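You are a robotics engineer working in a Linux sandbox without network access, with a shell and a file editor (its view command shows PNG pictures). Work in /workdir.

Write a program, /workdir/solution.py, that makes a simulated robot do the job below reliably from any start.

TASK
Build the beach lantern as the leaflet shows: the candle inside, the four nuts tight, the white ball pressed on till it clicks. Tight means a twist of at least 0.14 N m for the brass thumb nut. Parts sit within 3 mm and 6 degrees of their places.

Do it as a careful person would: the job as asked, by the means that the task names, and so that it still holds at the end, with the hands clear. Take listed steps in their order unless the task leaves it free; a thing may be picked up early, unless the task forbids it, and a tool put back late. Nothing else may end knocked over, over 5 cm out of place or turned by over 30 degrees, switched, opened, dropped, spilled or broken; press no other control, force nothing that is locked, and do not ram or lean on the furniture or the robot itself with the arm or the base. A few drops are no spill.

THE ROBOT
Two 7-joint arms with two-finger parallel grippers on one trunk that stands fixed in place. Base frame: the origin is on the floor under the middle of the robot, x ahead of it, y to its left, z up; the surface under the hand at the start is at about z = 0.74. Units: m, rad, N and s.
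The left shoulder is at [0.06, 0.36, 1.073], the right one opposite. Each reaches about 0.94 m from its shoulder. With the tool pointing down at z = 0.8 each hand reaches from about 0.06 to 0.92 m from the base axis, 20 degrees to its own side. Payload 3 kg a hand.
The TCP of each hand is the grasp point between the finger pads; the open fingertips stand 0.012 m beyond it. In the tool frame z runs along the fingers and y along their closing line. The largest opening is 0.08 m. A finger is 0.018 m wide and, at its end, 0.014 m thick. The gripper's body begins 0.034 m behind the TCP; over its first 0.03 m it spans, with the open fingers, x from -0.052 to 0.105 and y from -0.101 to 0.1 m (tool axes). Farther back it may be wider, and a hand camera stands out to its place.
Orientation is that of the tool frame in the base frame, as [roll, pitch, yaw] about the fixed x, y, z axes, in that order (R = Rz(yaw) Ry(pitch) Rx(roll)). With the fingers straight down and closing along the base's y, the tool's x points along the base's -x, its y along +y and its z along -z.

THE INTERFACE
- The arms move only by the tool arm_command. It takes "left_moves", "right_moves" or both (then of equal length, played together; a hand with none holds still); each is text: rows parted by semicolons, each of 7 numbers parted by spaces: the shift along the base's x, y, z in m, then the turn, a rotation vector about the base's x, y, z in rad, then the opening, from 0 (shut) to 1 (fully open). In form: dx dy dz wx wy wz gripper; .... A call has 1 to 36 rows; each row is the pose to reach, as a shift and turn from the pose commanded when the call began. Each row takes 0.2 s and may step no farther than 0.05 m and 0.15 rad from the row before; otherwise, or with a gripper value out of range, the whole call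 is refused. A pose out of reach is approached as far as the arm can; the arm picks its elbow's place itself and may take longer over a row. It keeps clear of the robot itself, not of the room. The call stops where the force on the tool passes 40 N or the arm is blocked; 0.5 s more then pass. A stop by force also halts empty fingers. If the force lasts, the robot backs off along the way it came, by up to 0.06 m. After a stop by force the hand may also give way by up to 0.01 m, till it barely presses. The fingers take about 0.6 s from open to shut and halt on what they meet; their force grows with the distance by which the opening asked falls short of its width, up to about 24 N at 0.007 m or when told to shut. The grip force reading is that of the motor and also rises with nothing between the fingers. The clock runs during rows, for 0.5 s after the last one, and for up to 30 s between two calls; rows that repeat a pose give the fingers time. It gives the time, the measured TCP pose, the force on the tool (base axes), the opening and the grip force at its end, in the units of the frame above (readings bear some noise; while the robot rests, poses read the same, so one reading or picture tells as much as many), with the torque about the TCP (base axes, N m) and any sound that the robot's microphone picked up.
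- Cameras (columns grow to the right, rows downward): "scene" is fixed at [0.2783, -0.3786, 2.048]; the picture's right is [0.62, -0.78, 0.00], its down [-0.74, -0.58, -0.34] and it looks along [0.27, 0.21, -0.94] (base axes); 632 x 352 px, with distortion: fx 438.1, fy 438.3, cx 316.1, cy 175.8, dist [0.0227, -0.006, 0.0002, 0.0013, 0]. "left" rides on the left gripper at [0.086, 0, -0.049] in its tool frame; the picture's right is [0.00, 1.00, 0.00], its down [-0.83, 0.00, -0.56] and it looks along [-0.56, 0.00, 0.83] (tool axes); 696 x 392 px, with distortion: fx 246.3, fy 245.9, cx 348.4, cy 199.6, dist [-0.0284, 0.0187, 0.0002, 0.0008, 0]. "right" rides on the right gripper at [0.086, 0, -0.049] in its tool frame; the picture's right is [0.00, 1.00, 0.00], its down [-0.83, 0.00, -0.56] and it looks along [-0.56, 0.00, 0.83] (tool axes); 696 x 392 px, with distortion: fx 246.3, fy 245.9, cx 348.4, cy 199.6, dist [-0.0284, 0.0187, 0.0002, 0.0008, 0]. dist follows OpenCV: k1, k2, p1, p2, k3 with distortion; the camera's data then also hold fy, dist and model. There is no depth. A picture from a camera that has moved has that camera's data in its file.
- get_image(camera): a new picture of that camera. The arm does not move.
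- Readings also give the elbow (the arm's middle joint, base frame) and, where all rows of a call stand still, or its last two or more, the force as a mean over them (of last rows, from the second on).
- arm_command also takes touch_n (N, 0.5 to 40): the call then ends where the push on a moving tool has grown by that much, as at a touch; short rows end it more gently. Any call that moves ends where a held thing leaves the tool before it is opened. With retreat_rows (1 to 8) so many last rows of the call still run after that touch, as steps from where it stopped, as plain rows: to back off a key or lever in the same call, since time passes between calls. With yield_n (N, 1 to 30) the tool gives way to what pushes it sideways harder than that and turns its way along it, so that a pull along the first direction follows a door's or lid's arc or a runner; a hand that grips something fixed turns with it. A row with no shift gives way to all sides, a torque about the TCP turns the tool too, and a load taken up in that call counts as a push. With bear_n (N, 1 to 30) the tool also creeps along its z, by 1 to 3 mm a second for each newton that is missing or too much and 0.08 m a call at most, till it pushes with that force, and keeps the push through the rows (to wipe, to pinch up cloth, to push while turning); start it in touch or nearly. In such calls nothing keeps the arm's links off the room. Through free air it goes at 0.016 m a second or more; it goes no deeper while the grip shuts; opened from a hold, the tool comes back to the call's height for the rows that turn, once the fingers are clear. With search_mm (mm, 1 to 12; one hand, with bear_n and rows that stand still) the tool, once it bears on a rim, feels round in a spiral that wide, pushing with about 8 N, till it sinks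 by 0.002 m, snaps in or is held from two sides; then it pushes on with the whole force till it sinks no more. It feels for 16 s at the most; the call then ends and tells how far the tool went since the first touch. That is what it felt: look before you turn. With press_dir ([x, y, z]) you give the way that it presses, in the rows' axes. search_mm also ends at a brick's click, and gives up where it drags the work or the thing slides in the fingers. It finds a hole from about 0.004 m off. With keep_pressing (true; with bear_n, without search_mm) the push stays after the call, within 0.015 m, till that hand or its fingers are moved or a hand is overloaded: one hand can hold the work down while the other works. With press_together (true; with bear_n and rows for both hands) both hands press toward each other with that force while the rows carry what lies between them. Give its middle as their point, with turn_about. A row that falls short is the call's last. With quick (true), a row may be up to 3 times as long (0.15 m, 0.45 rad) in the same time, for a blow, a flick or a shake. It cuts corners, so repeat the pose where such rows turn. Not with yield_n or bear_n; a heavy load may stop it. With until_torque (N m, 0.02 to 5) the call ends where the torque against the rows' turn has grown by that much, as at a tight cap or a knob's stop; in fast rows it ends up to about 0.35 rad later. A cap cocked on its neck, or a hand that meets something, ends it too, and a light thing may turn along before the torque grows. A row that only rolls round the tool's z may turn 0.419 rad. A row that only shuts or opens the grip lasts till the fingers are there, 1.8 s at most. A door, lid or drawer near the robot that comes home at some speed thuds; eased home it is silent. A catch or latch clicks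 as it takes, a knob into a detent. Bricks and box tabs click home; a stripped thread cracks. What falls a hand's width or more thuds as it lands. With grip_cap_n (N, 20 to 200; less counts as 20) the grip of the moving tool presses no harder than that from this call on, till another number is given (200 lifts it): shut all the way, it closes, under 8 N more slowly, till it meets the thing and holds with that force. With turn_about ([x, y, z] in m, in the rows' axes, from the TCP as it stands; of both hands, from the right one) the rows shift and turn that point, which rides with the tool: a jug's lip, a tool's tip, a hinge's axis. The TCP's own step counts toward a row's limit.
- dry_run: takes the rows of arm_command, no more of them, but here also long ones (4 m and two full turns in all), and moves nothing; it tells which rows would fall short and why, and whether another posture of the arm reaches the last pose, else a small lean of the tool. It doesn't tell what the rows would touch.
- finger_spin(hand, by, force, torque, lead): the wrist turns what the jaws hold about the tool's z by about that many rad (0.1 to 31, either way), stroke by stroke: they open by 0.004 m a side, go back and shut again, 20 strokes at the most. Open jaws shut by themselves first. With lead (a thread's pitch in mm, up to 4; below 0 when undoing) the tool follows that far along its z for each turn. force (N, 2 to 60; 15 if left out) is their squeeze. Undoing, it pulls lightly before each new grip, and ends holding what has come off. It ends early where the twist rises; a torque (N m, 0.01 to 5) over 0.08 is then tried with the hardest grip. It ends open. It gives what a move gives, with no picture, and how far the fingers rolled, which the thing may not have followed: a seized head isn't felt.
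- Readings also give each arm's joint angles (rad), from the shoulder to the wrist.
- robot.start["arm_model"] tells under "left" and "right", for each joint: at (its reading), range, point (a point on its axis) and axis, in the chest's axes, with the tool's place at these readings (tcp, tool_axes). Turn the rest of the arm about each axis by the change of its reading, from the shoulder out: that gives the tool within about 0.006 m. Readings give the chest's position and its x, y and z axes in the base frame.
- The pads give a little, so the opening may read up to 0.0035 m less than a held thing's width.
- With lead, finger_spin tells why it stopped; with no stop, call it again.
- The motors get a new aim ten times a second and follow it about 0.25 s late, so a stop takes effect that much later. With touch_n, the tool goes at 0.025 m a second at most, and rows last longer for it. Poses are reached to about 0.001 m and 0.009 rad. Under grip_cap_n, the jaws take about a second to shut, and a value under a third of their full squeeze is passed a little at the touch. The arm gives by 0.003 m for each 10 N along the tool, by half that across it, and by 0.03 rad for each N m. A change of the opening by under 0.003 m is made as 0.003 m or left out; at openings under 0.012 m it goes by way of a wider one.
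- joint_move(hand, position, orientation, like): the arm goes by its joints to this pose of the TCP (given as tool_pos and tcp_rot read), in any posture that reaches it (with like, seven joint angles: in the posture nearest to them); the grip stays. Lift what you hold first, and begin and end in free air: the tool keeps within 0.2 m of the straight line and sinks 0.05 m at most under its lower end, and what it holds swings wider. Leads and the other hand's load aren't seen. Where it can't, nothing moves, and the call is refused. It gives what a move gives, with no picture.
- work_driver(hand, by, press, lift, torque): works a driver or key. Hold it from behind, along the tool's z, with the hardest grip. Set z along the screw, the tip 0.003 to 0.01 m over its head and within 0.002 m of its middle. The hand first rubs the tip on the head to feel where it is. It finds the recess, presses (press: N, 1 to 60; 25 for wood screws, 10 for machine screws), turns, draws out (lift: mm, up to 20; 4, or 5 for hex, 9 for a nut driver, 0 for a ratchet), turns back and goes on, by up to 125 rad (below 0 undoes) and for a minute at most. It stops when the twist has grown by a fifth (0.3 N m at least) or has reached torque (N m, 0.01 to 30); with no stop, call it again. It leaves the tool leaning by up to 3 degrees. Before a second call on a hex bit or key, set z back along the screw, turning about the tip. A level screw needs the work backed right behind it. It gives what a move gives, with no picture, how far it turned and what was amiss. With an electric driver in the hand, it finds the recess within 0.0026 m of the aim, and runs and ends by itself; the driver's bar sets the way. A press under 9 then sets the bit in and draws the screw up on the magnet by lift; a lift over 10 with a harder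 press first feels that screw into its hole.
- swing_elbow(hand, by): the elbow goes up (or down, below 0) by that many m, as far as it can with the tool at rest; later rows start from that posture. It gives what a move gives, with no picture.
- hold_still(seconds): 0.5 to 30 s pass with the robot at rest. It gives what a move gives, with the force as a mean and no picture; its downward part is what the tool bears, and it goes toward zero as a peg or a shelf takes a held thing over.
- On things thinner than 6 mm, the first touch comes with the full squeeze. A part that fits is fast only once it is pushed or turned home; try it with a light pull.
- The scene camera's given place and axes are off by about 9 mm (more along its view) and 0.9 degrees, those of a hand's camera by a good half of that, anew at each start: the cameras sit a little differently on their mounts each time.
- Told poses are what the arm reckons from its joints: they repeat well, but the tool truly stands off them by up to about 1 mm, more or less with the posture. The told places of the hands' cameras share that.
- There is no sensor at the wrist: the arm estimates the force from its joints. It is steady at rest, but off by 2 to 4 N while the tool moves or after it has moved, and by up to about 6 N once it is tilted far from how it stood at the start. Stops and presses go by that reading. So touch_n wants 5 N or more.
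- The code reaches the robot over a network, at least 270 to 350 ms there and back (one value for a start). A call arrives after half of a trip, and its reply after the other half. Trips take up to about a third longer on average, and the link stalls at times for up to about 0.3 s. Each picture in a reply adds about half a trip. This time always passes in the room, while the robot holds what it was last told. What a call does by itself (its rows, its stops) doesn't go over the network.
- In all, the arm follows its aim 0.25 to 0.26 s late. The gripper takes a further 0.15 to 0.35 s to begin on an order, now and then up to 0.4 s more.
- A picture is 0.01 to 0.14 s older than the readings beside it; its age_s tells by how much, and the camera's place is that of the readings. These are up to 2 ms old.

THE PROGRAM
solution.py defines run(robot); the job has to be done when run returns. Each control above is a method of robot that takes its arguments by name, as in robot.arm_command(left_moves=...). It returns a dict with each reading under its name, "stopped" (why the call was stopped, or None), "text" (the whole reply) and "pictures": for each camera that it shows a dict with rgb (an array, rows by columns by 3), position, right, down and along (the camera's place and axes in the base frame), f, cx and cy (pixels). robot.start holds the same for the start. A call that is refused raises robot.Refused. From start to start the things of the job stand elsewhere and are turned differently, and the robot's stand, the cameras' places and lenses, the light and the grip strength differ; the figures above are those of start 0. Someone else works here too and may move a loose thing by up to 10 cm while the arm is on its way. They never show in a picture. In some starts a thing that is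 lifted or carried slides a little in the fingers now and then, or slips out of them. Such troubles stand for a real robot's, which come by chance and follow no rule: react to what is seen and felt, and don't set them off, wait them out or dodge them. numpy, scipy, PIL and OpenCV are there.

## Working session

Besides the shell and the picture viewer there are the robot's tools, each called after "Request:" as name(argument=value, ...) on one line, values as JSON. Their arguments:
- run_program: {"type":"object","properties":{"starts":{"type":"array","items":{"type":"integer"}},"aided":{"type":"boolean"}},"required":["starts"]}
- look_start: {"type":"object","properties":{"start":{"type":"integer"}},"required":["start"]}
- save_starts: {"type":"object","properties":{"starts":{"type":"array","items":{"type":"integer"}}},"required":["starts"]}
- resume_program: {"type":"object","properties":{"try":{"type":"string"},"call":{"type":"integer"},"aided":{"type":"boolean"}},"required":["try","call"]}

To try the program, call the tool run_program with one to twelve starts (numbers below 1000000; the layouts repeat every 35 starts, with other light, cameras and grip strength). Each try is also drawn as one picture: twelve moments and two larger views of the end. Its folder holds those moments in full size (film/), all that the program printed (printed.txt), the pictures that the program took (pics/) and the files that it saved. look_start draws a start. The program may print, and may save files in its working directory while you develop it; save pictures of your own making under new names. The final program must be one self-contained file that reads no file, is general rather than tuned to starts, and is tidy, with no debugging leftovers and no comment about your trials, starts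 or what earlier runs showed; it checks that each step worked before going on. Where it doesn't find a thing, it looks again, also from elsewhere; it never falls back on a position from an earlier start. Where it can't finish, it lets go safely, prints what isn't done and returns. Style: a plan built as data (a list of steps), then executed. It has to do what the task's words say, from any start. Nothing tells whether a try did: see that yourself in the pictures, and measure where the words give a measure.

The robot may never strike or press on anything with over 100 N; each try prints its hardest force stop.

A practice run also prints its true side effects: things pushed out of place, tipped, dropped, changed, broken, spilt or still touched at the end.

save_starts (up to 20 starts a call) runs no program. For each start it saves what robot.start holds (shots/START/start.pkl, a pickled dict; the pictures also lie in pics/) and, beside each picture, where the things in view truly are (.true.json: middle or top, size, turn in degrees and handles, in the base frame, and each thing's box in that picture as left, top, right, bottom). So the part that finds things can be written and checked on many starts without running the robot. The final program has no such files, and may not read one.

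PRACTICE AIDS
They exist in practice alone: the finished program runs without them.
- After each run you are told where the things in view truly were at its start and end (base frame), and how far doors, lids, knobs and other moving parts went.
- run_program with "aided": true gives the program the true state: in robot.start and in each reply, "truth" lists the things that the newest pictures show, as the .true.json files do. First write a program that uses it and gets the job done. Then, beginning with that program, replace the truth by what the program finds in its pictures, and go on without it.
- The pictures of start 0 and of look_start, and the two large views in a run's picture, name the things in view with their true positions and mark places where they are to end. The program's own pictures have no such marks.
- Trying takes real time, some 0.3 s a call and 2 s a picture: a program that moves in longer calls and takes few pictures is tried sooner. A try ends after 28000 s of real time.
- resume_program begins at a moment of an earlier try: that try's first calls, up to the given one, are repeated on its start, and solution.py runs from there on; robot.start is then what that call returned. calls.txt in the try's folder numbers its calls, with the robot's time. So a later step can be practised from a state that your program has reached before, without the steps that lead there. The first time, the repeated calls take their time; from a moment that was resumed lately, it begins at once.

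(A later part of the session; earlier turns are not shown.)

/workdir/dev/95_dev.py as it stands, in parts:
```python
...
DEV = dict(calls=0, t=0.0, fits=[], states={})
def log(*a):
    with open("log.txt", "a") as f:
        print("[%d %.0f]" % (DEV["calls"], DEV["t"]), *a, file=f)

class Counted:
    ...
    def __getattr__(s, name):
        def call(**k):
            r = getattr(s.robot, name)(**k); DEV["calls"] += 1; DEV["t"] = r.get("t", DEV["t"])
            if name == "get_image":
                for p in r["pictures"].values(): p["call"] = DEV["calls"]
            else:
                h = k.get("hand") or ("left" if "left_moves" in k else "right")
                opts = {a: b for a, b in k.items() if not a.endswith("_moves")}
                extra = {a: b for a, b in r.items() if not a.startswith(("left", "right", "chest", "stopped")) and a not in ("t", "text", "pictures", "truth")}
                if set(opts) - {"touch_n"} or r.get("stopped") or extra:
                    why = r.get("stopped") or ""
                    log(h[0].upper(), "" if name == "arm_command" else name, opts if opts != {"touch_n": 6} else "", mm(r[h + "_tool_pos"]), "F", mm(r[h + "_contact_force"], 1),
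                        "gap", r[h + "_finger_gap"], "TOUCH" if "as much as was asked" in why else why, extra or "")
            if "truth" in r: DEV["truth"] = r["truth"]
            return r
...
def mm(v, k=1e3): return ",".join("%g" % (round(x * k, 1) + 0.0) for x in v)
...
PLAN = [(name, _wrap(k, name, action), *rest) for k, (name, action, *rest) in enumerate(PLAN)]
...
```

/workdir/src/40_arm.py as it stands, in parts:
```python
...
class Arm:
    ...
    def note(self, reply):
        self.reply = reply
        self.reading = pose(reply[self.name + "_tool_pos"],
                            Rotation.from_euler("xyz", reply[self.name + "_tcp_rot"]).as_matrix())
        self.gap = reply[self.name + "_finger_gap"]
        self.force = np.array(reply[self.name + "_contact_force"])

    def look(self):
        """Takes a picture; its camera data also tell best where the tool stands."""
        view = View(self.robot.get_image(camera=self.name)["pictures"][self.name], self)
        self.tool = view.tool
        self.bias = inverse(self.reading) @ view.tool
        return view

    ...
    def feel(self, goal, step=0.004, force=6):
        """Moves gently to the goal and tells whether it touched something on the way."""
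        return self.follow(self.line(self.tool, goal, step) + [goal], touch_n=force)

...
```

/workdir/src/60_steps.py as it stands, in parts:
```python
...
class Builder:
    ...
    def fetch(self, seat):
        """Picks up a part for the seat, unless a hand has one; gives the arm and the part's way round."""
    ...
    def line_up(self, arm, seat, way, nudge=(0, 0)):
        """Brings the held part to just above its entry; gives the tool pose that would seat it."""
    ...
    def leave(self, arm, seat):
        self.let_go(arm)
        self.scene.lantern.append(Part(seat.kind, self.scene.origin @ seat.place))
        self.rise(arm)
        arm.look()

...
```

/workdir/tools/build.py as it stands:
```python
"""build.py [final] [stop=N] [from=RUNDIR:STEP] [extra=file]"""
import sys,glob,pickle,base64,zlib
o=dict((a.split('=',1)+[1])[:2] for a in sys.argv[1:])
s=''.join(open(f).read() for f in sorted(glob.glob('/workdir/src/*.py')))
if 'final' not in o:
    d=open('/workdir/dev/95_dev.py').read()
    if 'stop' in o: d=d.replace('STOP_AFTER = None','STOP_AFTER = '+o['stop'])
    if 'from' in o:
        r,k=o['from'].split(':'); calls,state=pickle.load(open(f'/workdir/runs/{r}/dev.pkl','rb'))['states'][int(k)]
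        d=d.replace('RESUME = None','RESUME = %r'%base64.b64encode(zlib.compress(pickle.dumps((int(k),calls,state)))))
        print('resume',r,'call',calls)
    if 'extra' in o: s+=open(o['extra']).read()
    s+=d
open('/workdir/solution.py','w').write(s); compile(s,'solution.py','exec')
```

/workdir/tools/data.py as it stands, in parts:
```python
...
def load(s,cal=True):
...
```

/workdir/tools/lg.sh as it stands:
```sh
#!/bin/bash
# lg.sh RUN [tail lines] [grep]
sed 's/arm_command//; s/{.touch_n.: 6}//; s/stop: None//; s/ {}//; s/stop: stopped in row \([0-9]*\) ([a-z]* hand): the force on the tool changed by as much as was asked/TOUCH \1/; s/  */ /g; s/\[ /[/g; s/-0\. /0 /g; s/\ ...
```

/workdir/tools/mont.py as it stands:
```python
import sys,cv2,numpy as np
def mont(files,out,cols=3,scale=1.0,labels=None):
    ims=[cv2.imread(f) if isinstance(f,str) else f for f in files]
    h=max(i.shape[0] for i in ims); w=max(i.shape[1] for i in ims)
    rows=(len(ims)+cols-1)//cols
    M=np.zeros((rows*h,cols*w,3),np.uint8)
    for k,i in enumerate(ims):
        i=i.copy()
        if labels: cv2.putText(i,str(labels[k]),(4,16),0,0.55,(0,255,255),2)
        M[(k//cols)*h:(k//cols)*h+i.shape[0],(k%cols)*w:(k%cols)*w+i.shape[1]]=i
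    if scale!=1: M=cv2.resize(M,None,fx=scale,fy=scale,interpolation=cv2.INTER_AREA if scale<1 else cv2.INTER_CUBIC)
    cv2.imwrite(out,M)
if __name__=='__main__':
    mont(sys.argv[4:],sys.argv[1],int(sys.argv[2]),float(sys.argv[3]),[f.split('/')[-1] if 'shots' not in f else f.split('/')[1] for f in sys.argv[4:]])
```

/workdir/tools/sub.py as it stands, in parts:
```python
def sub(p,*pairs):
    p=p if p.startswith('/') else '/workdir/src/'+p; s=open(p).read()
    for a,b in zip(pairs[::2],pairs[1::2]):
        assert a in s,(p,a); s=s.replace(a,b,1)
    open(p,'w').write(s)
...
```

Request:
run_program(starts=[30])

```text
start 30: the program ran to its end; ended at 73 s after 22 calls; force stops 0; side effects: none; picture: runs/012_start30/film.png
truly, at the start (base frame, m): lantern base middle [0.703, -0.058, 0.809], turned 73.0 degrees; grooved post middle [0.663, 0.088, 0.802], turned -90.0 degrees; sea-glass pane middle [0.771, 0.079, 0.795], turned 4.0 degrees; grooved post middle [0.663, 0.138, 0.802], turned -90.0 degrees; sea-glass pane middle [0.767, 0.129, 0.795], turned 4.0 degrees; grooved post middle [0.663, 0.188, 0.802], turned -90.0 degrees; sea-glass pane middle [0.764, 0.178, 0.795], turned 4.0 degrees; grooved post middle [0.663, 0.238, 0.802], turned -90.0 degrees; sea-glass pane middle [0.761, 0.228, 0.795], turned 4.0 degrees; brass candle cup middle [0.676, -0.187, 0.749], turned 60.0 degrees; cream votive candle middle [0.545, -0.125, 0.769], turned -21.0 degrees; top frame middle [0.788, -0.238, 0.745], turned -90.0 degrees; copper hood middle [0.792, -0.445, 0.768], turned 161.0 degrees; brass thumb nut middle [0.774, 0.32, 0.746], turned -132.0 degrees; brass thumb nut middle [0.837, -0.354, 0.746], turned -124.0 degrees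; brass thumb nut middle [0.546, 0.039, 0.746], turned 70.0 degrees
truly, at the end (base frame, m): lantern base middle [0.703, -0.058, 0.809], turned 73.0 degrees; grooved post middle [0.663, 0.088, 0.802], turned -90.0 degrees; sea-glass pane middle [0.771, 0.079, 0.795], turned 4.0 degrees; grooved post middle [0.663, 0.138, 0.802], turned -90.0 degrees; sea-glass pane middle [0.767, 0.129, 0.795], turned 4.0 degrees; grooved post middle [0.663, 0.188, 0.802], turned -90.0 degrees; sea-glass pane middle [0.764, 0.178, 0.795], turned 4.0 degrees; grooved post middle [0.663, 0.238, 0.802], turned -90.0 degrees; sea-glass pane middle [0.761, 0.228, 0.795], turned 4.0 degrees; brass candle cup middle [0.676, -0.187, 0.749], turned 60.0 degrees; cream votive candle middle [0.545, -0.125, 0.769], turned -21.0 degrees; top frame middle [0.788, -0.238, 0.745], turned -90.0 degrees; copper hood middle [0.792, -0.445, 0.768], turned 161.0 degrees; brass thumb nut middle [0.774, 0.32, 0.746], turned -132.0 degrees; brass thumb nut middle [0.837, -0.354, 0.746], turned -124.0 degrees; brass thumb nut middle [0.546, 0.039, 0.746], turned 70.0 degrees
.045 -0.719 -0.103  2.777 -0.079  1.08   0.003] 
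t: 56.1
left_tool_pos: [0.5511, 0.1824, 1.0643]
left_tcp_rot: [-3.141, 0.0, -3.141]
left_contact_force: [1.4, 0.3, 0.1]
left_moment: [0.14, 0.08, -0.05]
left_finger_gap: 0.0801
left_finger_force: 0.1
left_joint angles: [0.26, -0.066, 0.086, 2.166, 0.007, 1.042, 0.342]
left_elbow: [0.117, 0.3379, 1.3
swing -0.01 t58 [ 0.38 -0.38  1.05] E [-0.085 -0.427  1.358] q [ 0.272 -0.75  -0.319  2.772 -0.244  1.105  0.143] 
t: 57.5
left_tool_pos: [0.5511, 0.1823, 1.0643]
left_tcp_rot: [-3.141, 0.0, -3.141]
left_contact_force: [1.1, 0.2, 0.0]
left_moment: [0.21, 0.03, -0.07]
left_finger_gap: 0.0801
left_finger_force: 0.2
left_joint angles: [0.26, -0.068, 0.086, 2.166, 0.007, 1.042, 0.342]
left_elbow: [0.117, 0.3379, 1.3
swing 0.3 t59 [ 0.38 -0.38  1.05] E [-0.086 -0.394  1.363] q [ 0.127 -0.726 -0.183  2.775 -0.138  1.086  0.054] 
t: 58.8
left_tool_pos: [0.551, 0.1827, 1.0642]
left_tcp_rot: [-3.141, 0.0, -3.141]
left_contact_force: [1.3, 0.5, 0.5]
left_moment: [0.1, 0.09, -0.02]
left_finger_gap: 0.0801
left_finger_force: 0.1
left_joint angles: [0.26, -0.066, 0.086, 2.166, 0.007, 1.042, 0.342]
left_elbow: [0.117, 0.3379, 1.394
mid t63 [0.45 0.12 0.92] E [ 0.207 -0.225  1.332] q [ 0.634  0.407  0.271  1.939 -0.145  0.819  0.321] 
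swing t64 [0.45 0.12 0.92] E [ 0.206 -0.225  1.332] q [ 0.634  0.407  0.271  1.941 -0.145  0.817  0.321] 
spin t69 [0.45 0.12 0.92] E [ 0.206 -0.225  1.332] q [ 0.634  0.407  0.271  1.941 -0.145  0.817  0.321] the jaws are shut, and hold nothing
t: 69.4
left_tool_pos: [0.551, 0.1825, 1.0642]
left_tcp_rot: [-3.141, 0.0, -3.141]
left_contact_force: [0.4, 0.1, 0.1]
left_mean force: [0.3, 0.12, 0.21]
left_moment: [0.31, -0.05, -0.09]
left_finger_gap: 0.0801
left_finger_force: 0.0
left_joint angles: [0.26, -0.066, 0.086, 2.166, 0.007, 1.042, 0.342]
left_elbow: [0.117, 0.3379, 1.394]
right_tool_pos: [0.4503, 0.12, 0.9201]
right_tcp_rot: [3.141, -0.004, -2.48]
right_contact_force: [-2.2, -0.9, 1.1]
right_mean force: [-2.26, -0.99, 1.07]
right_moment: [0.39, -0.35, 0.0]
right_finger_gap: 0.0
right_finger_force: 23.7
right_joint angles: [0.634, 0.407, 0.271, 1.941, -0.145, 0.817, 0.321]
right_elbow: [0.206, -0.2251, 1.332]
chest position: [0.0, 0.0, 1.0731]
chest axes: [[1.0, 0.0, 0.0], [0.0, 1.0, 0.0], [0.0, 0.0, 1.0]]
fingers rolled: 0.0
strokes: 0
stopped: the jaws are shut, and hold nothing
  home t73 [ 0.379 -0.38   1.049] E [-0.087 -0.385  1.363] q [ 0.087 -0.726 -0.147  2.782 -0.106  1.08   0.024]
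```

```bash
cd /workdir && grep -v "^left_\|^right_\|^chest\|^t:" runs/012_start30/printed.txt | cut -c1-700
```

```text
at [0.20176, -0.1768, 0.09477, 2.49285, 0.02269, 0.82467, 0.27943]
range [[-2.86234, 2.86234], [-1.72788, 1.72788], [-2.86234, 2.86234], [0.10472, 3.03687], [-2.86234, 2.86234], [-0.57596, 3.12414], [-3.64774, 2.07694]]
point [[0.06, -0.36, 0.0], [0.06, -0.36, 0.0], [0.0055, -0.3711, 0.3111], [0.0832, -0.3473, 0.3255], [0.4076, -0.2522, 0.1255], [0.4076, -0.2522, 0.1255], [0.4922, -0.2279, 0.0185]]
axis [[0.0, 0.0, 1.0], [-0.2004, 0.9797, 0.0], [-0.1724, -0.0353, 0.9844], [-0.2907, 0.9567, -0.0166], [0.706, 0.2027, -0.6786], [-0.276, 0.9611, 0.0], [0.0002, 0.0, -1.0]]
slides [False, False, False, False, False, False, False]
tcp [0.4922, -0.2279, -0.0815]
tool_axes [[-1.0, -0.0002, -0.0002], [-0.0002, 1.0, 0.0], [0.0002, 0.0, -1.0]]
start t0 [ 0.492 -0.228  0.991] E [ 0.083 -0.347  1.399] q [ 0.202 -0.176  0.094  2.492  0.023  0.826  0.279] 
home t2 [ 0.38 -0.38  1.05] E [-0.087 -0.375  1.365] q [ 0.044 -0.721 -0.103  2.779 -0.075  1.082  0.003] 
mid 0.0 t5 [ 0.48 -0.03  0.95] E [ 0.157 -0.289  1.377] q [ 0.541  0.122  0.126  2.253 -0.024  0.766 -0.766] 
  home t9 [ 0.38 -0.38  1.05] E [-0.086 -0.377  1.365] q [ 0.052 -0.721 -0.108  2.777 -0.082  1.082  0.009] 
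mid 1.5 t14 [ 0.48 -0.03  0.95] E [ 0.153 -0.283  1.376] q [ 0.756  0.124 -0.091  2.251  0.021  0.77  -2.297] 
  home t20 [ 0.38  -0.381  1.05 ] E [-0.085 -0.378  1.365] q [ 0.056 -0.717 -0.115  2.775 -0.082  1.086  0.01 ] 
mid -1.5 t23 [ 0.48 -0.03  0.95] E [ 0.163 -0.296  1.376] q [ 0.333  0.129  0.335  2.253 -0.068  0.768  0.766] 
  home t26 [ 0.38 -0.38  1.05] E [-0.086 -0.378  1.365] q [ 0.058 -0.719 -0.117  2.777 -0.086  1.08   0.012] 
mid 3.0 t35 [ 0.48  -0.031  0.95 ] E [ 0.149 -0.278  1.376] q [ 0.909  0.126 -0.246  2.253  0.049  0.768 -3.419] 
  home t43 [ 0.38  -0.381  1.05 ] E [-0.087 -0.381  1.364] q [ 0.072 -0.723 -0.127  2.777 -0.099  1.082  0.024] 
mid -1.2 t46 [ 0.48 -0.03  0.95] E [ 0.161 -0.294  1.376] q [ 0.398  0.127  0.269  2.255 -0.047  0.766  0.45 ] 
  home t49 [ 0.38 -0.38  1.05] E [-0.086 -0.381  1.365] q [ 0.073 -0.719 -0.131  2.777 -0.096  1.082  0.021] 
mid -2.6 t52 [ 0.48  -0.03   0.949] E [ 0.167 -0.301  1.376] q [ 0.185  0.14   0.483  2.251 -0.093  0.771  1.878] 
  home t55 [ 0.38 -0.38  1.05] E [-0.086 -0.375  1.365] q [ 0.045 -0.721 -0.103  2.779 -0.077  1.08   0.002] 
swing 0.3 t56 [ 0.38 -0.38  1.05] E [-0.086 -0.375  1.365] q [ 0.045 -0.719 -0.103  2.777 -0.079  1.08   0.003] 
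swing -0.01 t58 [ 0.38 -0.38  1.05] E [-0.085 -0.427  1.358] q [ 0.272 -0.75  -0.319  2.772 -0.244  1.105  0.143] 
swing 0.3 t59 [ 0.38 -0.38  1.05] E [-0.086 -0.394  1.363] q [ 0.127 -0.726 -0.183  2.775 -0.138  1.086  0.054] 
mid t63 [0.45 0.12 0.92] E [ 0.207 -0.225  1.332] q [ 0.634  0.407  0.271  1.939 -0.145  0.819  0.321] 
swing t64 [0.45 0.12 0.92] E [ 0.206 -0.225  1.332] q [ 0.634  0.407  0.271  1.941 -0.145  0.817  0.321] 
spin t69 [0.45 0.12 0.92] E [ 0.206 -0.225  1.332] q [ 0.634  0.407  0.271  1.941 -0.145  0.817  0.321] the jaws are shut, and hold nothing
fingers rolled: 0.0
strokes: 0
stopped: the jaws are shut, and hold nothing
  home t73 [ 0.379 -0.38   1.049] E [-0.087 -0.385  1.363] q [ 0.087 -0.726 -0.147  2.782 -0.106  1.08   0.024] 
```

```bash
cd /workdir && cat tools/sub.py && python3 - <<'EOF'
exec(open('tools/sub.py').read())
sub('dev/95_dev.py','''                if set(opts) - {"touch_n"} or r.get("stopped") or extra:''','''                DEV.setdefault("trace", []).append((DEV["calls"], h, name, r[h + "_tool_pos"], r[h + "_tcp_rot"], r[h + "_elbow"], r[h + "_joint angles"], r[h + "_contact_force"], r[h + "_finger_gap"]))
                for key in [key for key in extra if key.startswith(("hardest", "stops so far"))]:
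                    if DEV.get(key) == extra[key]: del extra[key]
                    else: DEV[key] = extra[key]
                if set(opts) - {"touch_n"} or r.get("stopped") or extra:''')
EOF
cat > exp/nut.py <<'EOF'

def _screw(self, seat):
    arm, way = self.fetch(seat)
    seated = self.line_up(arm, seat, way)
    arm.feel(seated, step=0.0015)
    def tell(tag):
        arm.look()
        T = DEV.get("truth") or []
        T = T if isinstance(T, list) else T.get("things", T)
        if not DEV.get("shown"): DEV["shown"] = 1; log(str(T)[:900])
        out = []
        for t in T:
            n = t.get("name", "")
            p = t.get("middle") or t.get("top")
            if "base" in n or ("nut" in n and p[2] > 0.8) or "frame" in n:
                out.append("%s %s %s" % (n[-5:], mm(p), [v for k, v in t.items() if "turn" in k]))
        log(tag, "|", "; ".join(out), "| E", arm.reply[arm.name + "_elbow"], "q", arm.reply[arm.name + "_joint angles"], "M", arm.reply[arm.name + "_moment"])
    def spin(**k):
        arm.note(self.robot.finger_spin(hand=arm.name, lead=0.8, **k)); arm.tool = arm.reading @ arm.bias
        tell(str(k))
        return arm.reply["stopped"]
    tell("touch")
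    for _ in range(5):
        if spin(by=15, torque=0.05): break
    for t in (0.08, 0.1, 0.14, 0.2, 0.25, 0.3, 0.4):
        spin(by=0.8, torque=t)
    self.leave(arm, seat)
    tell("left")
PLAN[13] = (PLAN[13][0], _screw, PLAN[13][2])
EOF
python3 tools/build.py stop=14 from=011_start30:13 extra=exp/nut.py
```

```text
def sub(p,*pairs):
    p=p if p.startswith('/') else '/workdir/src/'+p; s=open(p).read()
    for a,b in zip(pairs[::2],pairs[1::2]):
        assert a in s,(p,a); s=s.replace(a,b,1)
    open(p,'w').write(s)
def between(p,start,end,new):
    p=p if p.startswith('/') else '/workdir/src/'+p; s=open(p).read(); a=s.index(start); b=s.index(end,a+1) if end else len(s)
    open(p,'w').write(s[:a]+new+s[b:])
resume 011_start30 call 256Traceback (most recent call last):
  File "<stdin>", line 2, in <module>
  File "<string>", line 2, in sub
FileNotFoundError: [Errno 2] No such file or directory: '/workdir/src/dev/95_dev.py'
```

```bash
cd /workdir && python3 - <<'EOF'
exec(open('tools/sub.py').read())
sub('/workdir/dev/95_dev.py','''                if set(opts) - {"touch_n"} or r.get("stopped") or extra:''','''                DEV.setdefault("trace", []).append((DEV["calls"], h, name, r[h + "_tool_pos"], r[h + "_tcp_rot"], r[h + "_elbow"], r[h + "_joint angles"], r[h + "_contact_force"], r[h + "_finger_gap"]))
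                for key in [key for key in extra if key.startswith(("hardest", "stops so far"))]:
                    if DEV.get(key) == extra[key]: del extra[key]
                    else: DEV[key] = extra[key]
                if set(opts) - {"touch_n"} or r.get("stopped") or extra:''')
EOF
python3 tools/build.py stop=14 from=011_start30:13 extra=exp/nut.py; head -c 900 shots/30/pics/*left.true.json
```

```text
resume 011_start30 call 256
{"time_s": 0.0, "things": [{"name": "lantern base", "centre": [0.703, -0.058, 0.809], "size": [0.126, 0.126, 0.137], "yaw": 73.0, "tilt": 0, "foot_top_z": [0.74, 0.877], "box": [125, 148, 255, 272]}, {"name": "grooved post", "centre": [0.663, 0.088, 0.802], "size": [0.018, 0.018, 0.104], "yaw": -90.0, "tilt": 0, "foot_top_z": [0.75, 0.854], "box": [271, 166, 299, 214]}, {"name": "sea-glass pane", "centre": [0.771, 0.079, 0.795], "size": [0.082, 0.003, 0.099], "yaw": 4.0, "tilt": 2, "foot_top_z": [0.746, 0.845], "box": [280, 207, 299, 276]}, {"name": "grooved post", "centre": [0.663, 0.138, 0.802], "size": [0.018, 0.018, 0.104], "yaw": -90.0, "tilt": 0, "foot_top_z": [0.75, 0.854], "box": [310, 167, 329, 214]}, {"name": "sea-glass pane", "centre": [0.767, 0.129, 0.795], "size": [0.082, 0.003, 0.099], "yaw": 4.0, "tilt": 2, "foot_top_z": [0.746, 0.845], "box": [313, 211, 324, 275]}, {"name
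```

Request:
resume_program(try="011_start30", call=256, aided=true)

```text
start 30: the program crashed; ended at 605 s after 16 calls; force stops 0; side effects: lantern nut is still touched; picture: runs/013_start30/film.png
truly, at the start (base frame, m): lantern base middle [0.703, -0.058, 0.809], turned 73.0 degrees; grooved post middle [0.663, 0.088, 0.802], turned -90.0 degrees; sea-glass pane middle [0.771, 0.079, 0.795], turned 4.0 degrees; grooved post middle [0.663, 0.138, 0.802], turned -90.0 degrees; sea-glass pane middle [0.767, 0.129, 0.795], turned 4.0 degrees; grooved post middle [0.663, 0.188, 0.802], turned -90.0 degrees; sea-glass pane middle [0.764, 0.178, 0.795], turned 4.0 degrees; grooved post middle [0.663, 0.238, 0.802], turned -90.0 degrees; sea-glass pane middle [0.761, 0.228, 0.795], turned 4.0 degrees; brass candle cup middle [0.676, -0.187, 0.749], turned 60.0 degrees; cream votive candle middle [0.545, -0.125, 0.769], turned -21.0 degrees; top frame middle [0.788, -0.238, 0.745], turned -90.0 degrees; copper hood middle [0.792, -0.445, 0.768], turned 161.0 degrees; brass thumb nut middle [0.774, 0.32, 0.746], turned -132.0 degrees; brass thumb nut middle [0.837, -0.354, 0.746], turned -124.0 degrees; brass thumb nut middle [0.546, 0.039, 0.746], turned 70.0 degrees
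truly, at the end (base frame, m): lantern base middle [0.44, -0.03, 0.809], turned 132.0 degrees; grooved post middle [0.374, -0.026, 0.808], turned -48.0 degrees; sea-glass pane middle [0.409, 0.005, 0.81], turned -139.0 degrees; grooved post middle [0.436, -0.097, 0.808], turned 43.0 degrees; sea-glass pane middle [0.474, 0.001, 0.81], turned -48.0 degrees; grooved post middle [0.444, 0.036, 0.808], turned -137.0 degrees; sea-glass pane middle [0.47, -0.065, 0.809], turned -138.0 degrees; grooved post middle [0.506, -0.034, 0.808], turned 132.0 degrees; sea-glass pane middle [0.405, -0.061, 0.81], turned -49.0 degrees; brass candle cup middle [0.44, -0.03, 0.765], turned 91.0 degrees; cream votive candle middle [0.44, -0.029, 0.789], turned -17.0 degrees; top frame middle [0.44, -0.03, 0.865], turned -48.0 degrees; copper hood middle [0.792, -0.445, 0.768], turned 161.0 degrees; brass thumb nut middle [0.374, -0.027, 0.881], turned -172.0 degrees; brass thumb nut middle [0.837, -0.354, 0.746], turned -124.0 degrees; brass thumb nut middle [0.546, 0.039, 0.746], turned 70.0 degrees
Traceback (most recent call last):
  File "solution.py", line 1502, in run
    _run(Counted(robot))
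    ~~~~^^^^^^^^^^^^^^^^
  File "solution.py", line 1351, in run
    action(builder, *arguments)
    ~~~~~~^^^^^^^^^^^^^^^^^^^^^
  File "solution.py", line 1480, in step
    action(b, *args)
    ~~~~~~^^^^^^^^^^
  File "solution.py", line 1378, in _screw
    tell("touch")
    ~~~~^^^^^^^^^
  File "solution.py", line 1372, in tell
    out.append("%s %s %s" % (n[-5:], mm(p), [v for k, v in t.items() if "turn" in k]))
                                     ~~^^^
  File "solution.py", line 1428, in mm
    def mm(v, k=1e3): return ",".join("%g" % (round(x * k, 1) + 0.0) for x in v)
                                                                              ^
TypeError: 'NoneType' object is not iterable
```

```bash
cd /workdir && sed -i 's/p = t.get("middle") or t.get("top")/p = t.get("centre")/; s/\[v for k, v in t.items() if "turn" in k\]/(t.get("yaw"), t.get("tilt"))/; s/log(str(T)\[:900\])/log(str([t for t in T if "nut" in t["name"]])[:900])/' exp/nut.py && python3 tools/build.py stop=14 from=011_start30:13 extra=exp/nut.py
```

```text
resume 011_start30 call 256
```

Request:
resume_program(try="011_start30", call=256, aided=true)

```text
start 30: the program ran to its end; ended at 1031 s after 44 calls; force stops 0; side effects: none; picture: runs/014_start30/film.png
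truly, at the start (base frame, m): lantern base middle [0.703, -0.058, 0.809], turned 73.0 degrees; grooved post middle [0.663, 0.088, 0.802], turned -90.0 degrees; sea-glass pane middle [0.771, 0.079, 0.795], turned 4.0 degrees; grooved post middle [0.663, 0.138, 0.802], turned -90.0 degrees; sea-glass pane middle [0.767, 0.129, 0.795], turned 4.0 degrees; grooved post middle [0.663, 0.188, 0.802], turned -90.0 degrees; sea-glass pane middle [0.764, 0.178, 0.795], turned 4.0 degrees; grooved post middle [0.663, 0.238, 0.802], turned -90.0 degrees; sea-glass pane middle [0.761, 0.228, 0.795], turned 4.0 degrees; brass candle cup middle [0.676, -0.187, 0.749], turned 60.0 degrees; cream votive candle middle [0.545, -0.125, 0.769], turned -21.0 degrees; top frame middle [0.788, -0.238, 0.745], turned -90.0 degrees; copper hood middle [0.792, -0.445, 0.768], turned 161.0 degrees; brass thumb nut middle [0.774, 0.32, 0.746], turned -132.0 degrees; brass thumb nut middle [0.837, -0.354, 0.746], turned -124.0 degrees; brass thumb nut middle [0.546, 0.039, 0.746], turned 70.0 degrees
truly, at the end (base frame, m): lantern base middle [0.436, -0.026, 0.809], turned 131.0 degrees; grooved post middle [0.369, -0.021, 0.808], turned -50.0 degrees; sea-glass pane middle [0.406, 0.009, 0.809], turned -139.0 degrees; grooved post middle [0.43, -0.093, 0.808], turned 40.0 degrees; sea-glass pane middle [0.471, 0.004, 0.809], turned -49.0 degrees; grooved post middle [0.44, 0.04, 0.808], turned -139.0 degrees; sea-glass pane middle [0.466, -0.063, 0.809], turned -140.0 degrees; grooved post middle [0.502, -0.031, 0.808], turned 132.0 degrees; sea-glass pane middle [0.401, -0.057, 0.809], turned -50.0 degrees; brass candle cup middle [0.436, -0.026, 0.765], turned 91.0 degrees; cream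 votive candle middle [0.438, -0.028, 0.788], turned -10.0 degrees; top frame middle [0.435, -0.026, 0.865], turned -50.0 degrees; copper hood middle [0.792, -0.445, 0.768], turned 161.0 degrees; brass thumb nut middle [0.369, -0.021, 0.876], turned 176.0 degrees; brass thumb nut middle [0.837, -0.354, 0.746], turned -124.0 degrees; brass thumb nut middle [0.546, 0.039, 0.746], turned 70.0 degrees
```

```bash
cd /workdir && W=330 tools/lg.sh 014_start30 28
```

```text
[272 604] [{'name': 'brass thumb nut', 'centre': [0.375, -0.028, 0.881], 'size': [0.019, 0.018, 0.012], 'yaw': -176.0, 'tilt': 0, 'foot_top_z': [0.875, 0.887]}, {'name': 'brass thumb nut', 'centre': [0.837, -0.354, 0.746], 'size': [0.019, 0.018, 0.012], 'yaw': -124.0, 'tilt': 0, 'foot_top_z': [0.74, 0.752]}, {'name': 'brass thum
[272 604] touch | base 442,-31,809 (133.0, 0); frame 442,-31,865 (-47.0, 0); b nut 375,-28,881 (-176.0, 0) | E [0.1722, 0.2821, 1.3701] q [0.257, 0.199, 0.613, 2.393, -0.192, 0.6, -1.37] M [0.18, 0.01, -0.2]
[273 669] L finger_spin {'hand': 'left', 'lead': 0.8, 'by': 15, 'torque': 0.05} 374.8,-27.8,888.4 F 1.2,-0.4,0.2 gap 0.029 {'fingers rolled': 6.423, 'strokes': 9}
[274 669] {'by': 15, 'torque': 0.05} | base 442,-31,809 (133.0, 0); frame 442,-31,865 (-47.0, 0); b nut 375,-28,880 (-177.0, 0) | E [0.1841, 0.2911, 1.367] q [0.091, 0.23, 0.778, 2.393, -0.298, 0.602, -2.457] M [0.12, 0.01, -0.23]
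[275 744] L finger_spin {'hand': 'left', 'lead': 0.8, 'by': 15, 'torque': 0.05} 374.4,-27.6,887.6 F 1.1,-0.3,1.5 gap 0.0297 {'fingers rolled': 8.727, 'strokes': 9}
[276 744] {'by': 15, 'torque': 0.05} | base 441,-30,809 (132.0, 0); frame 441,-31,865 (-47.0, 0); b nut 375,-28,879 (53.0, 0) | E [0.181, 0.2882, 1.3679] q [0.126, 0.223, 0.745, 2.398, -0.293, 0.593, -1.73] M [0.26, 0.14, -0.04]
[277 810] L finger_spin {'hand': 'left', 'lead': 0.8, 'by': 15, 'torque': 0.05} 374.2,-26.8,886.7 F 1,0.3,0.2 gap 0.0283 {'fingers rolled': 8.587, 'strokes': 8}
[278 810] {'by': 15, 'torque': 0.05} | base 439,-29,809 (132.0, 0); frame 439,-29,865 (-48.0, 0); b nut 373,-25,878 (-79.0, 0) | E [0.2051, 0.3089, 1.361] q [-0.122, 0.302, 0.983, 2.393, -0.471, 0.618, -2.861] M [0.11, 0.15, -0.22]
[279 882] L finger_spin {'hand': 'left', 'lead': 0.8, 'by': 15, 'torque': 0.05} 372.9,-23.3,883.8 F 0.4,-0.3,-0.4 gap 0.0297 {'fingers rolled': 8.186, 'strokes': 9}
[280 882] {'by': 15, 'torque': 0.05} | base 439,-28,809 (131.0, 0); frame 439,-28,865 (-49.0, 0); b nut 373,-23,877 (161.0, 0) | E [0.182, 0.2899, 1.3679] q [0.101, 0.225, 0.764, 2.412, -0.337, 0.583, -1.71] M [0.2, -0.04, -0.27]
[281 922] L finger_spin {'hand': 'left', 'lead': 0.8, 'by': 15, 'torque': 0.05} 373.1,-23.3,882.8 F 0.8,-0.6,0.6 gap 0.0287 the twist at the wrist rose to the torque asked for {'fingers rolled': 3.7, 'strokes': 6}
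[282 922] {'by': 15, 'torque': 0.05} | base 439,-28,809 (131.0, 0); frame 438,-28,865 (-49.0, 0); b nut 373,-23,876 (-52.0, 0) | E [0.1902, 0.2959, 1.3661] q [0.023, 0.25, 0.841, 2.41, -0.394, 0.586, -2.234] M [0.2, -0.03, -0.27]
[283 938] L finger_spin {'hand': 'left', 'lead': 0.8, 'by': 0.8, 'torque': 0.08} 373.1,-23.5,882.9 F 1.4,0.3,0.5 gap 0.029 {'fingers rolled': 0.803, 'strokes': 2}
[284 938] {'by': 0.8, 'torque': 0.08} | base 439,-28,809 (131.0, 0); frame 439,-28,865 (-50.0, 0); b nut 373,-23,876 (-110.0, 0) | E [0.1999, 0.304, 1.3632] q [-0.077, 0.283, 0.934, 2.405, -0.449, 0.602, -2.71] M [0.18, 0.01, -0.29]
[285 945] L finger_spin {'hand': 'left', 'lead': 0.8, 'by': 0.8, 'torque': 0.1} 372.9,-23.4,882.8 F 0.8,-0.5,-0.2 gap 0.029 {'fingers rolled': 0.803, 'strokes': 1}
[286 945] {'by': 0.8, 'torque': 0.1} | base 439,-28,809 (130.0, 0); frame 438,-28,865 (-50.0, 0); b nut 372,-23,876 (-157.0, 0) | E [0.2272, 0.3271, 1.3519] q [-0.255, 0.386, 1.107, 2.388, -0.621, 0.661, -3.388] M [0.12, 0.07, -0.22]
[287 965] L finger_spin {'hand': 'left', 'lead': 0.8, 'by': 0.8, 'torque': 0.14} 372.6,-23.6,882.8 F 1,0.2,0 gap 0.0287 the twist at the wrist rose to the torque asked for {'fingers rolled': 0.349, 'strokes': 2}
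[288 965] {'by': 0.8, 'torque': 0.14} | base 439,-28,809 (131.0, 0); frame 438,-28,865 (-50.0, 0); b nut 372,-23,876 (-176.0, 0) | E [0.2181, 0.3189, 1.356] q [-0.201, 0.351, 1.054, 2.391, -0.543, 0.644, -3.046] M [0.17, -0.12, -0.13]
[289 984] L finger_spin {'hand': 'left', 'lead': 0.8, 'by': 0.8, 'torque': 0.2} 372.3,-23.5,882.8 F 0.2,-0.3,-0.1 gap 0.0287 the twist at the wrist rose to the torque asked for {'fingers rolled': 0.035, 'strokes': 2}
[290 984] {'by': 0.8, 'torque': 0.2} | base 439,-28,809 (131.0, 0); frame 438,-28,865 (-50.0, 0); b nut 372,-23,876 (177.0, 0) | E [0.2239, 0.324, 1.353] q [-0.236, 0.374, 1.087, 2.389, -0.572, 0.654, -3.185] M [0.16, -0.02, -0.23]
[291 998] L finger_spin {'hand': 'left', 'lead': 0.8, 'by': 0.8, 'torque': 0.25} 372,-24,882.8 F 1.2,0.9,0.6 gap 0.0287 {'fingers rolled': 0.803, 'strokes': 1}
[292 998] {'by': 0.8, 'torque': 0.25} | base 438,-28,809 (130.0, 0); frame 438,-28,865 (-50.0, 0); b nut 372,-22,876 (176.0, 0) | E [0.2331, 0.3321, 1.349] q [-0.281, 0.412, 1.133, 2.382, -0.628, 0.675, -3.159] M [0.07, 0.16, -0.19]
[293 1012] L finger_spin {'hand': 'left', 'lead': 0.8, 'by': 0.8, 'torque': 0.3} 371.2,-23.9,883.1 F 1.7,0,0.9 gap 0.0287 {'fingers rolled': 0.803, 'strokes': 1}
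[294 1012] {'by': 0.8, 'torque': 0.3} | base 437,-27,809 (130.0, 0); frame 436,-27,865 (-50.0, 0); b nut 370,-21,876 (176.0, 0) | E [0.242, 0.3409, 1.344] q [-0.323, 0.45, 1.175, 2.379, -0.688, 0.7, -3.126] M [0.0, 0.2, -0.26]
[295 1026] L finger_spin {'hand': 'left', 'lead': 0.8, 'by': 0.8, 'torque': 0.4} 371,-24.1,883.2 F 0.3,-0.3,0.9 gap 0.0287 {'fingers rolled': 0.803, 'strokes': 1}
[296 1026] {'by': 0.8, 'torque': 0.4} | base 436,-26,809 (131.0, 0); frame 435,-26,865 (-50.0, 0); b nut 369,-21,876 (176.0, 0) | E [0.2501, 0.3471, 1.338] q [-0.349, 0.487, 1.204, 2.372, -0.73, 0.728, -3.107] M [0.08, -0.02, -0.13]
[300 1030] left | base 436,-26,809 (131.0, 0); frame 435,-26,865 (-50.0, 0); b nut 369,-21,876 (176.0, 0) | E [0.2311, 0.3569, 1.351] q [-0.476, 0.44, 1.354, 2.372, -0.642, 0.782, -3.163] M [0.01, 0.11, -0.16]
[300 1030] END
```

```bash
cd /workdir && cat tools/plan.py tools/data.py tools/det2.py tools/show.py; ls tools/scenes shots | tr '\n' ' '; nproc
```

```text
exec(open('/workdir/tools/data.py').read())
KINDS={k.name:k for k in (BASE,CUP,CANDLE,POST,PANE,FRAME,NUT,HOOD,BALL)}
class R: start={f'{h}_{k}':v for h in('left','right') for k,v in (('tool_pos',[0.38,0.38 if h=='left' else -0.38,1.05]),('tcp_rot',[np.pi,0,np.pi]),('finger_gap',0.08),('contact_force',[0,0,0]))}
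def scene(s):
    d=pickle.load(open(f'/workdir/tools/scenes/{s}.pkl','rb')); sc=Scene(); sc.bounds=d['bounds']; sc.fixtures=[(Solid(c),p) for c,p in d['fixtures']]
    P=[Part(KINDS[n],p) for n,p in d['parts']]; sc.base=P[0]; sc.loose=P[1:]; return sc
SEATS=[(CUP,pose((0,0,.017)),False),(CANDLE,pose((0,0,.0185)),False)]+[(POST,upright(*RODS[k],.016,np.pi+k*QUARTER),False) for k in range(4)]+[(PANE,upright(*0.047*heading(k*QUARTER)[:2],.02,(k+1)*QUARTER),False) for k in range(4)]+[(FRAME,pose((0,0,.12)),False)]+[(NUT,pose((*r,.13)),True) for r in RODS]+[(HOOD,pose((0,0,.123)),False),(BALL,pose((0,0,.1686)),True)]
def job(s):
    t0=time.time(); sc=scene(s); arms=[Arm(R,'left'),Arm(R,'right')]; out=[]
    sites=building_sites(sc); place,way=sites[0]
    out.append('site %.2f,%.2f|%d from %.2f,%.2f way %s %.0fs'%(*place[:2,3],np.degrees(yaw_of(place)),*sc.base.place[:2,3],[p.kind.name for p in way],time.time()-t0))
    def do(t,floor=TABLE+0.16):
        a=t.arm; a.opening=t.part.kind.opening
        try:
            w=clear_way(sc,a,shifted(level(t.part.place)@t.grip,0.06*UP),TABLE+0.16); a.tool=level(t.part.place)@t.grip
            a.held=t.part; t.part.place=inverse(t.grip); w2=clear_way(sc,a,shifted(t.goal@t.grip,0.02*UP),floor); r='' if len(w)+len(w2)==6 else '~'
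        except Trouble: r='NOWAY'
        a.held=None; a.tool=t.goal@t.grip; t.part.place=t.goal; return '%s%.1f%s'%(a.name[0],t.cost,r)
    for p in way:
        g=Part(BASE,place); sc.loose.append(g)
        t=best_transfer(sc,arms,[p],[w for sp in free_spots(sc,p)[:3] for w in ways_round(p.kind,sp)]); out.append('clear '+(do(t) if t else 'NONE')); sc.loose.remove(g)
    if apart(place,sc.base.place)>1e-6:
        t=best_transfer(sc,arms,[sc.base],ways_round(BASE,place)); out.append('base '+(do(t,TABLE+0.02) if t else 'NONE'))
    for K,seat,st in SEATS:
        if not sc.of_kind(K): continue
        goals=ways_round(K,sc.base.place@seat); t=best_transfer(sc,arms,sc.of_kind(K),goals,st); tag=K.name[-4:]
        if t is None:
            p=sc.of_kind(K)[0]; t=best_transfer(sc,arms,[p],[w for sp in free_spots(sc,p)[:3] for w in ways_round(K,sp)])
            tag+=' STAGE '+(do(t) if t else 'NONE %s'%p.place[:2,3]); t=best_transfer(sc,arms,sc.of_kind(K),goals,st)
        if t is None: out.append(tag+' NONE'); sc.loose.remove(sc.of_kind(K)[0]); sc.built.append(Part(K,seat)); continue
        out.append(tag+' '+do(t)); sc.loose.remove(t.part); sc.built.append(Part(K,seat))
    return '%d %s %.0fs'%(s,'|'.join(out),time.time()-t0)
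if __name__=='__main__':
    import multiprocessing as mp
    for r in mp.Pool(2).imap(job,[int(a) for a in sys.argv[1:]] or list(SETS)): print(r)
import pickle,sys,glob,time,os
sys.path.insert(0,'/workdir/tools')
exec(''.join(open(f).read() for f in sorted(glob.glob('/workdir/src/*.py'))))
from mont import mont
np.set_printoptions(precision=3,suppress=True,linewidth=200)
SETS={s:'007' for s in (0,1,3,9,11,21)}; SETS.update({s:'008' for s in (4,7,10,13,16,19,22,25,27,30,32)})
class FakeArm:
    def __init__(s,name): s.name=name; s.gap=0.08; s.mount_error=np.eye(4); s.held=None; s.wood=unit(np.array([1.0,0.62,0.27]))
def load(s,cal=True):
    log,truth=pickle.load(open(f'/workdir/runs/{SETS[s]}_start{s}/log.pkl','rb'))
    arms={h:FakeArm(h) for h in('left','right')}; V=[]
    for tag,h,c,r in log:
        if tag not in('survey','cal'): continue
        arms[h].gap=r[h+'_finger_gap']; v=View(c,arms[h]); v.tag=tag; v.h=h; v.r=r; V.append(v)
    if cal:
        E=pickle.load(open('/workdir/tools/E2.pkl','rb'))
        for h in arms: arms[h].mount_error=twist(E[s,h])
    return V,arms,truth
def tp(truth,n,k=0):
    t=[t for t in truth if t['name']==n][k]; return upright(*t['centre'][:2],t['foot_top_z'][0],np.radians(t['yaw']))
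def bgr(v): return v.rgb.astype(np.uint8)[:,:,::-1].copy()
def rot(im): return cv2.rotate(im,cv2.ROTATE_180)
import json
def from_png(f,arm):
    c=json.load(open(f.replace('.png','.json'))); c['rgb']=cv2.imread(f)[:,:,::-1].copy(); return View(c,arm)
def overlay(v,items,half=45,scale=6,gain=1.2,centre=None,blockers=()):
    """items: (shape, world pose)"""
    P=[]
    for sh,pl in items:
        s=Sighting(v,sh,lambda x:inverse(v.camera)@pl,blockers); P.append(s.predict(None))
    P=np.vstack(P)
    c=np.round((P.min(0)+P.max(0))/2) if centre is None else np.array(centre,float)
    if half is None: half=int(np.ptp(P,axis=0).max()/2+8); scale=480/(2*half+1)
    im=cv2.getRectSubPix(np.clip(bgr(v)*gain,0,255).astype('u1'),(2*half+1,2*half+1),tuple(c.astype(float)))
    im=cv2.resize(im,None,fx=scale,fy=scale,interpolation=cv2.INTER_CUBIC)
    for p in P: cv2.circle(im,tuple((((p-c+half+0.5)*scale-0.5)*4).round().astype(int)),4,(255,0,255),-1,cv2.LINE_AA,2)
    return rot(im)
exec(open('/workdir/tools/data.py').read())
NAMES={BASE:'lantern base',FRAME:'top frame',POST:'grooved post',PANE:'sea-glass pane',HOOD:'copper hood',CANDLE:'cream votive candle',CUP:'brass candle cup',NUT:'brass thumb nut',BALL:'ball'}
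def job(s):
    V,arms,truth=load(s,False); t0=time.time(); sv=[v for v in V if v.tag=='survey']
    b=((0.3,1.0),(-0.6,0.36)); plates=[(K,candidates(sv,K,b)[0][1]) for K in(BASE,FRAME)]
    f=calibrate(V,plates); sc=Scene(); sc.furnish(V); sc.identify(V); sc.add_racks(); out=['cal %.2f'%f.share]
    for K,n in NAMES.items():
        T=[tp(truth,n,k) for k in range(sum(t['name']==n for t in truth))]; P=[p.place for p in sc.of_kind(K)]; E=[];Y=[]
        for t in T:
            if not P: break
            p=min(P,key=lambda p:apart(t,p)); c=carry(p,[0,0,K.shape.height/2])
            E.append(np.linalg.norm(c[:2]-t[:2,3])*1e3 if K is not NUT else np.linalg.norm(p[:3,3]-t[:3,3])*1e3)
            if K.turns: Y.append(abs(np.degrees(wrapped(yaw_of(p)-yaw_of(t),2*np.pi/(1 if K is POST else K.turns)))))
        out.append('%s%s %.1f%s'%(K.name[-5:],'' if len(P)==K.count else ' ONLY %d'%len(P),max(E or [0]),' y%d'%max(Y) if Y else ''))
    pickle.dump(dict(bounds=sc.bounds,fixtures=[(so.corners,p) for so,p in sc.fixtures],parts=[(p.kind.name,p.place) for p in [sc.base]+sc.loose]),open(f'/workdir/tools/scenes/{s}.pkl','wb'))
    return '%d %s %s %.0fs'%(s,'|'.join(out),[p.place[:2,3] for p in sc.of_kind(BALL)],time.time()-t0)
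if __name__=='__main__':
    import multiprocessing as mp
    for r in mp.Pool(2).imap(job,[int(a) for a in sys.argv[1:]] or list(SETS)): print(r)
"""show.py RUN fit [fit ...]   overlays; 'cNNN' shows a whole picture"""
exec(open('/workdir/tools/data.py').read())
KINDS={k.name:k for k in (BASE,ROD,CUP,CANDLE,POST,PANE,FRAME,NUT,HOOD,BALL)}
def dev(run): return pickle.load(open(f'/workdir/runs/{run}/dev.pkl','rb'))
def getview(run,info):
    call,name,gap,me,wood=info; a=FakeArm(name); a.gap=gap; a.mount_error=me; a.wood=wood
    v=from_png(picfile(run,call),a); v.call=call; return v
def picfile(run,call):
    calls=[int(l.split()[0]) for l in open(f'/workdir/runs/{run}/calls.txt') if 'get_image' in l]
    files=sorted((f for f in glob.glob(f'/workdir/runs/{run}/pics/*t.png') if '/000_' not in f),key=lambda f:int(f.split('/')[-1].split('_')[0]))
    return files[calls.index(call)-len(calls)]
def dots(v,P,size=440):
    c=np.round((P.min(0)+P.max(0))/2); half=int(np.ptp(P,axis=0).max()/2+14); scale=size/(2*half+1)
    im=cv2.resize(cv2.getRectSubPix(np.clip(bgr(v)*1.2,0,255).astype('u1'),(2*half+1,2*half+1),tuple(c.astype(float))),(size,size),interpolation=cv2.INTER_CUBIC)
    for p in P: cv2.circle(im,tuple((((p-c+half+0.5)*scale-0.5)*4).round().astype(int)),4,(255,0,255),-1,cv2.LINE_AA,2)
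    return rot(im)
def tile(v,K,pl,size=440):
    s=Sighting(v,K.shape,lambda x:inverse(v.camera)@pl); P=s.predict(None)
    c=np.round((P.min(0)+P.max(0))/2); half=int(np.ptp(P,axis=0).max()/2+12)
    return cv2.resize(overlay(v,[(K.shape,pl)],half,size/(2*half+1),centre=c),(size,size))
if __name__=='__main__':
    ims=[];L=[]
    for a in sys.argv[1:]:
        if '_' in a: run=a; D=dev(run); continue
        if a[0]=='c': ims.append(rot(cv2.imread(picfile(run,int(a[1:])))))
        elif D['fits'][int(a)][0]=='group':
            how,infos,parts,around,_=D['fits'][int(a)]; v=getview(run,infos[-1]); P=[Part(KINDS[n],p) for n,p in parts]; A=P+[Part(KINDS[n],p) for n,p in around]
            px=np.vstack([Sighting(v,q.kind.shape,lambda x:inverse(v.camera)@q.place,[b for o in A if o is not q and o.kind is not BASE for b in o.bodies()]).predict(None) for q in P])
            ims.append(dots(v,px))
        else:
            how,infos,kind,p0,p1=D['fits'][int(a)]; ims.append(tile(getview(run,infos[-1]),KINDS[kind],p1))
        L.append(run[-2:]+':'+a)
    mont(ims,'/workdir/view/a.png',2 if any(i.shape[1]>500 for i in ims) else 3,1.0,L)
shots: 0 1 10 11 12 13 14 15 16 17 18 19 2 20 21 22 23 24 25 26 27 28 29 3 30 31 32 33 34 4 5 6 7 8 9  tools/scenes: 0.pkl 1.pkl 10.pkl 11.pkl 13.pkl 16.pkl 19.pkl 21.pkl 22.pkl 25.pkl 27.pkl 3.pkl 30.pkl 32.pkl 4.pkl 7.pkl 9.pkl 2
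```

```bash
cd /workdir && python3 - <<'EOF'
import json,glob,collections
for s in range(35):
    T={}
    for f in glob.glob(f'shots/{s}/pics/*.true.json'):
        for t in json.load(open(f))['things']:
            T[(t['name'],tuple(t['centre']))]=t
    c=collections.Counter(k[0] for k in T)
    print(s,len(T),' '.join('%s%d'%(n.split()[-1][:4],v) for n,v in sorted(c.items())))
EOF
grep -h FOUND runs/011_start16/log.txt runs/011_start3/log.txt | cut -c1-330
```

```text
0 16 cup1 nut3 hood1 cand1 post4 base1 pane4 fram1
1 16 cup1 nut3 hood1 cand1 post4 base1 pane4 fram1
2 16 cup1 nut3 hood1 cand1 post4 base1 pane4 fram1
3 16 cup1 nut3 hood1 cand1 post4 base1 pane4 fram1
4 16 cup1 nut3 hood1 cand1 post4 base1 pane4 fram1
5 16 cup1 nut3 hood1 cand1 post4 base1 pane4 fram1
6 16 cup1 nut3 hood1 cand1 post4 base1 pane4 fram1
7 16 cup1 nut3 hood1 cand1 post4 base1 pane4 fram1
8 16 cup1 nut3 hood1 cand1 post4 base1 pane4 fram1
9 16 cup1 nut3 hood1 cand1 post4 base1 pane4 fram1
10 16 cup1 nut3 hood1 cand1 post4 base1 pane4 fram1
11 16 cup1 nut3 hood1 cand1 post4 base1 pane4 fram1
12 16 cup1 nut3 hood1 cand1 post4 base1 pane4 fram1
13 16 cup1 nut3 hood1 cand1 post4 base1 pane4 fram1
14 16 cup1 nut3 hood1 cand1 post4 base1 pane4 fram1
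15 16 cup1 nut3 hood1 cand1 post4 base1 pane4 fram1
16 16 cup1 nut3 hood1 cand1 post4 base1 pane4 fram1
17 16 cup1 nut3 hood1 cand1 post4 base1 pane4 fram1
18 16 cup1 nut3 hood1 cand1 post4 base1 pane4 fram1
19 16 cup1 nut3 hood1 cand1 post4 base1 pane4 fram1
20 16 cup1 nut3 hood1 cand1 post4 base1 pane4 fram1
21 16 cup1 nut3 hood1 cand1 post4 base1 pane4 fram1
22 16 cup1 nut3 hood1 cand1 post4 base1 pane4 fram1
23 16 cup1 nut3 hood1 cand1 post4 base1 pane4 fram1
24 16 cup1 nut3 hood1 cand1 post4 base1 pane4 fram1
25 16 cup1 nut3 hood1 cand1 post4 base1 pane4 fram1
26 16 cup1 nut3 hood1 cand1 post4 base1 pane4 fram1
27 16 cup1 nut3 hood1 cand1 post4 base1 pane4 fram1
28 16 cup1 nut3 hood1 cand1 post4 base1 pane4 fram1
29 16 cup1 nut3 hood1 cand1 post4 base1 pane4 fram1
30 16 cup1 nut3 hood1 cand1 post4 base1 pane4 fram1
31 16 cup1 nut3 hood1 cand1 post4 base1 pane4 fram1
32 16 cup1 nut3 hood1 cand1 post4 base1 pane4 fram1
33 16 cup1 nut3 hood1 cand1 post4 base1 pane4 fram1
34 16 cup1 nut3 hood1 cand1 post4 base1 pane4 fram1
[41 76] FOUND base:708,-23 rame:838,-238 post:712,189 post:718,239 post:707,140 post:702,90 pane:820,128 pane:832,177 hood:879,-358 ndle:628,-209 cup:661,-331 nut:748,-154 nut:819,-45 nut:800,-433 nut:576,100 ball:698,-186
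[222 493] FOUND rame:838,-238 pane:844,226 pane:855,274 hood:879,-359 nut:747,-154 nut:819,-45 nut:800,-433 nut:576,99 ball:698,-186
[323 871] FOUND hood:879,-359 nut:800,-433 nut:819,-45 nut:577,100 ball:698,-186
[378 1157] FOUND hood:879,-359 nut:819,-45 ball:698,-186
[41 74] FOUND base:553,-27 rame:791,-232 post:669,249 post:671,99 post:670,199 post:671,149 pane:816,92 pane:776,236 hood:646,-163 ndle:638,-364 cup:736,-349 nut:746,-47 nut:682,-46 nut:704,12 nut:810,-350 ball:883,-456
[220 482] FOUND rame:791,-232 pane:803,140 pane:790,188 hood:646,-163 nut:745,-47 nut:704,12 nut:682,-46 nut:809,-350 ball:883,-456
[412 1484] FOUND ball:883,-456
[431 1522] FOUND ball:883,-456
```

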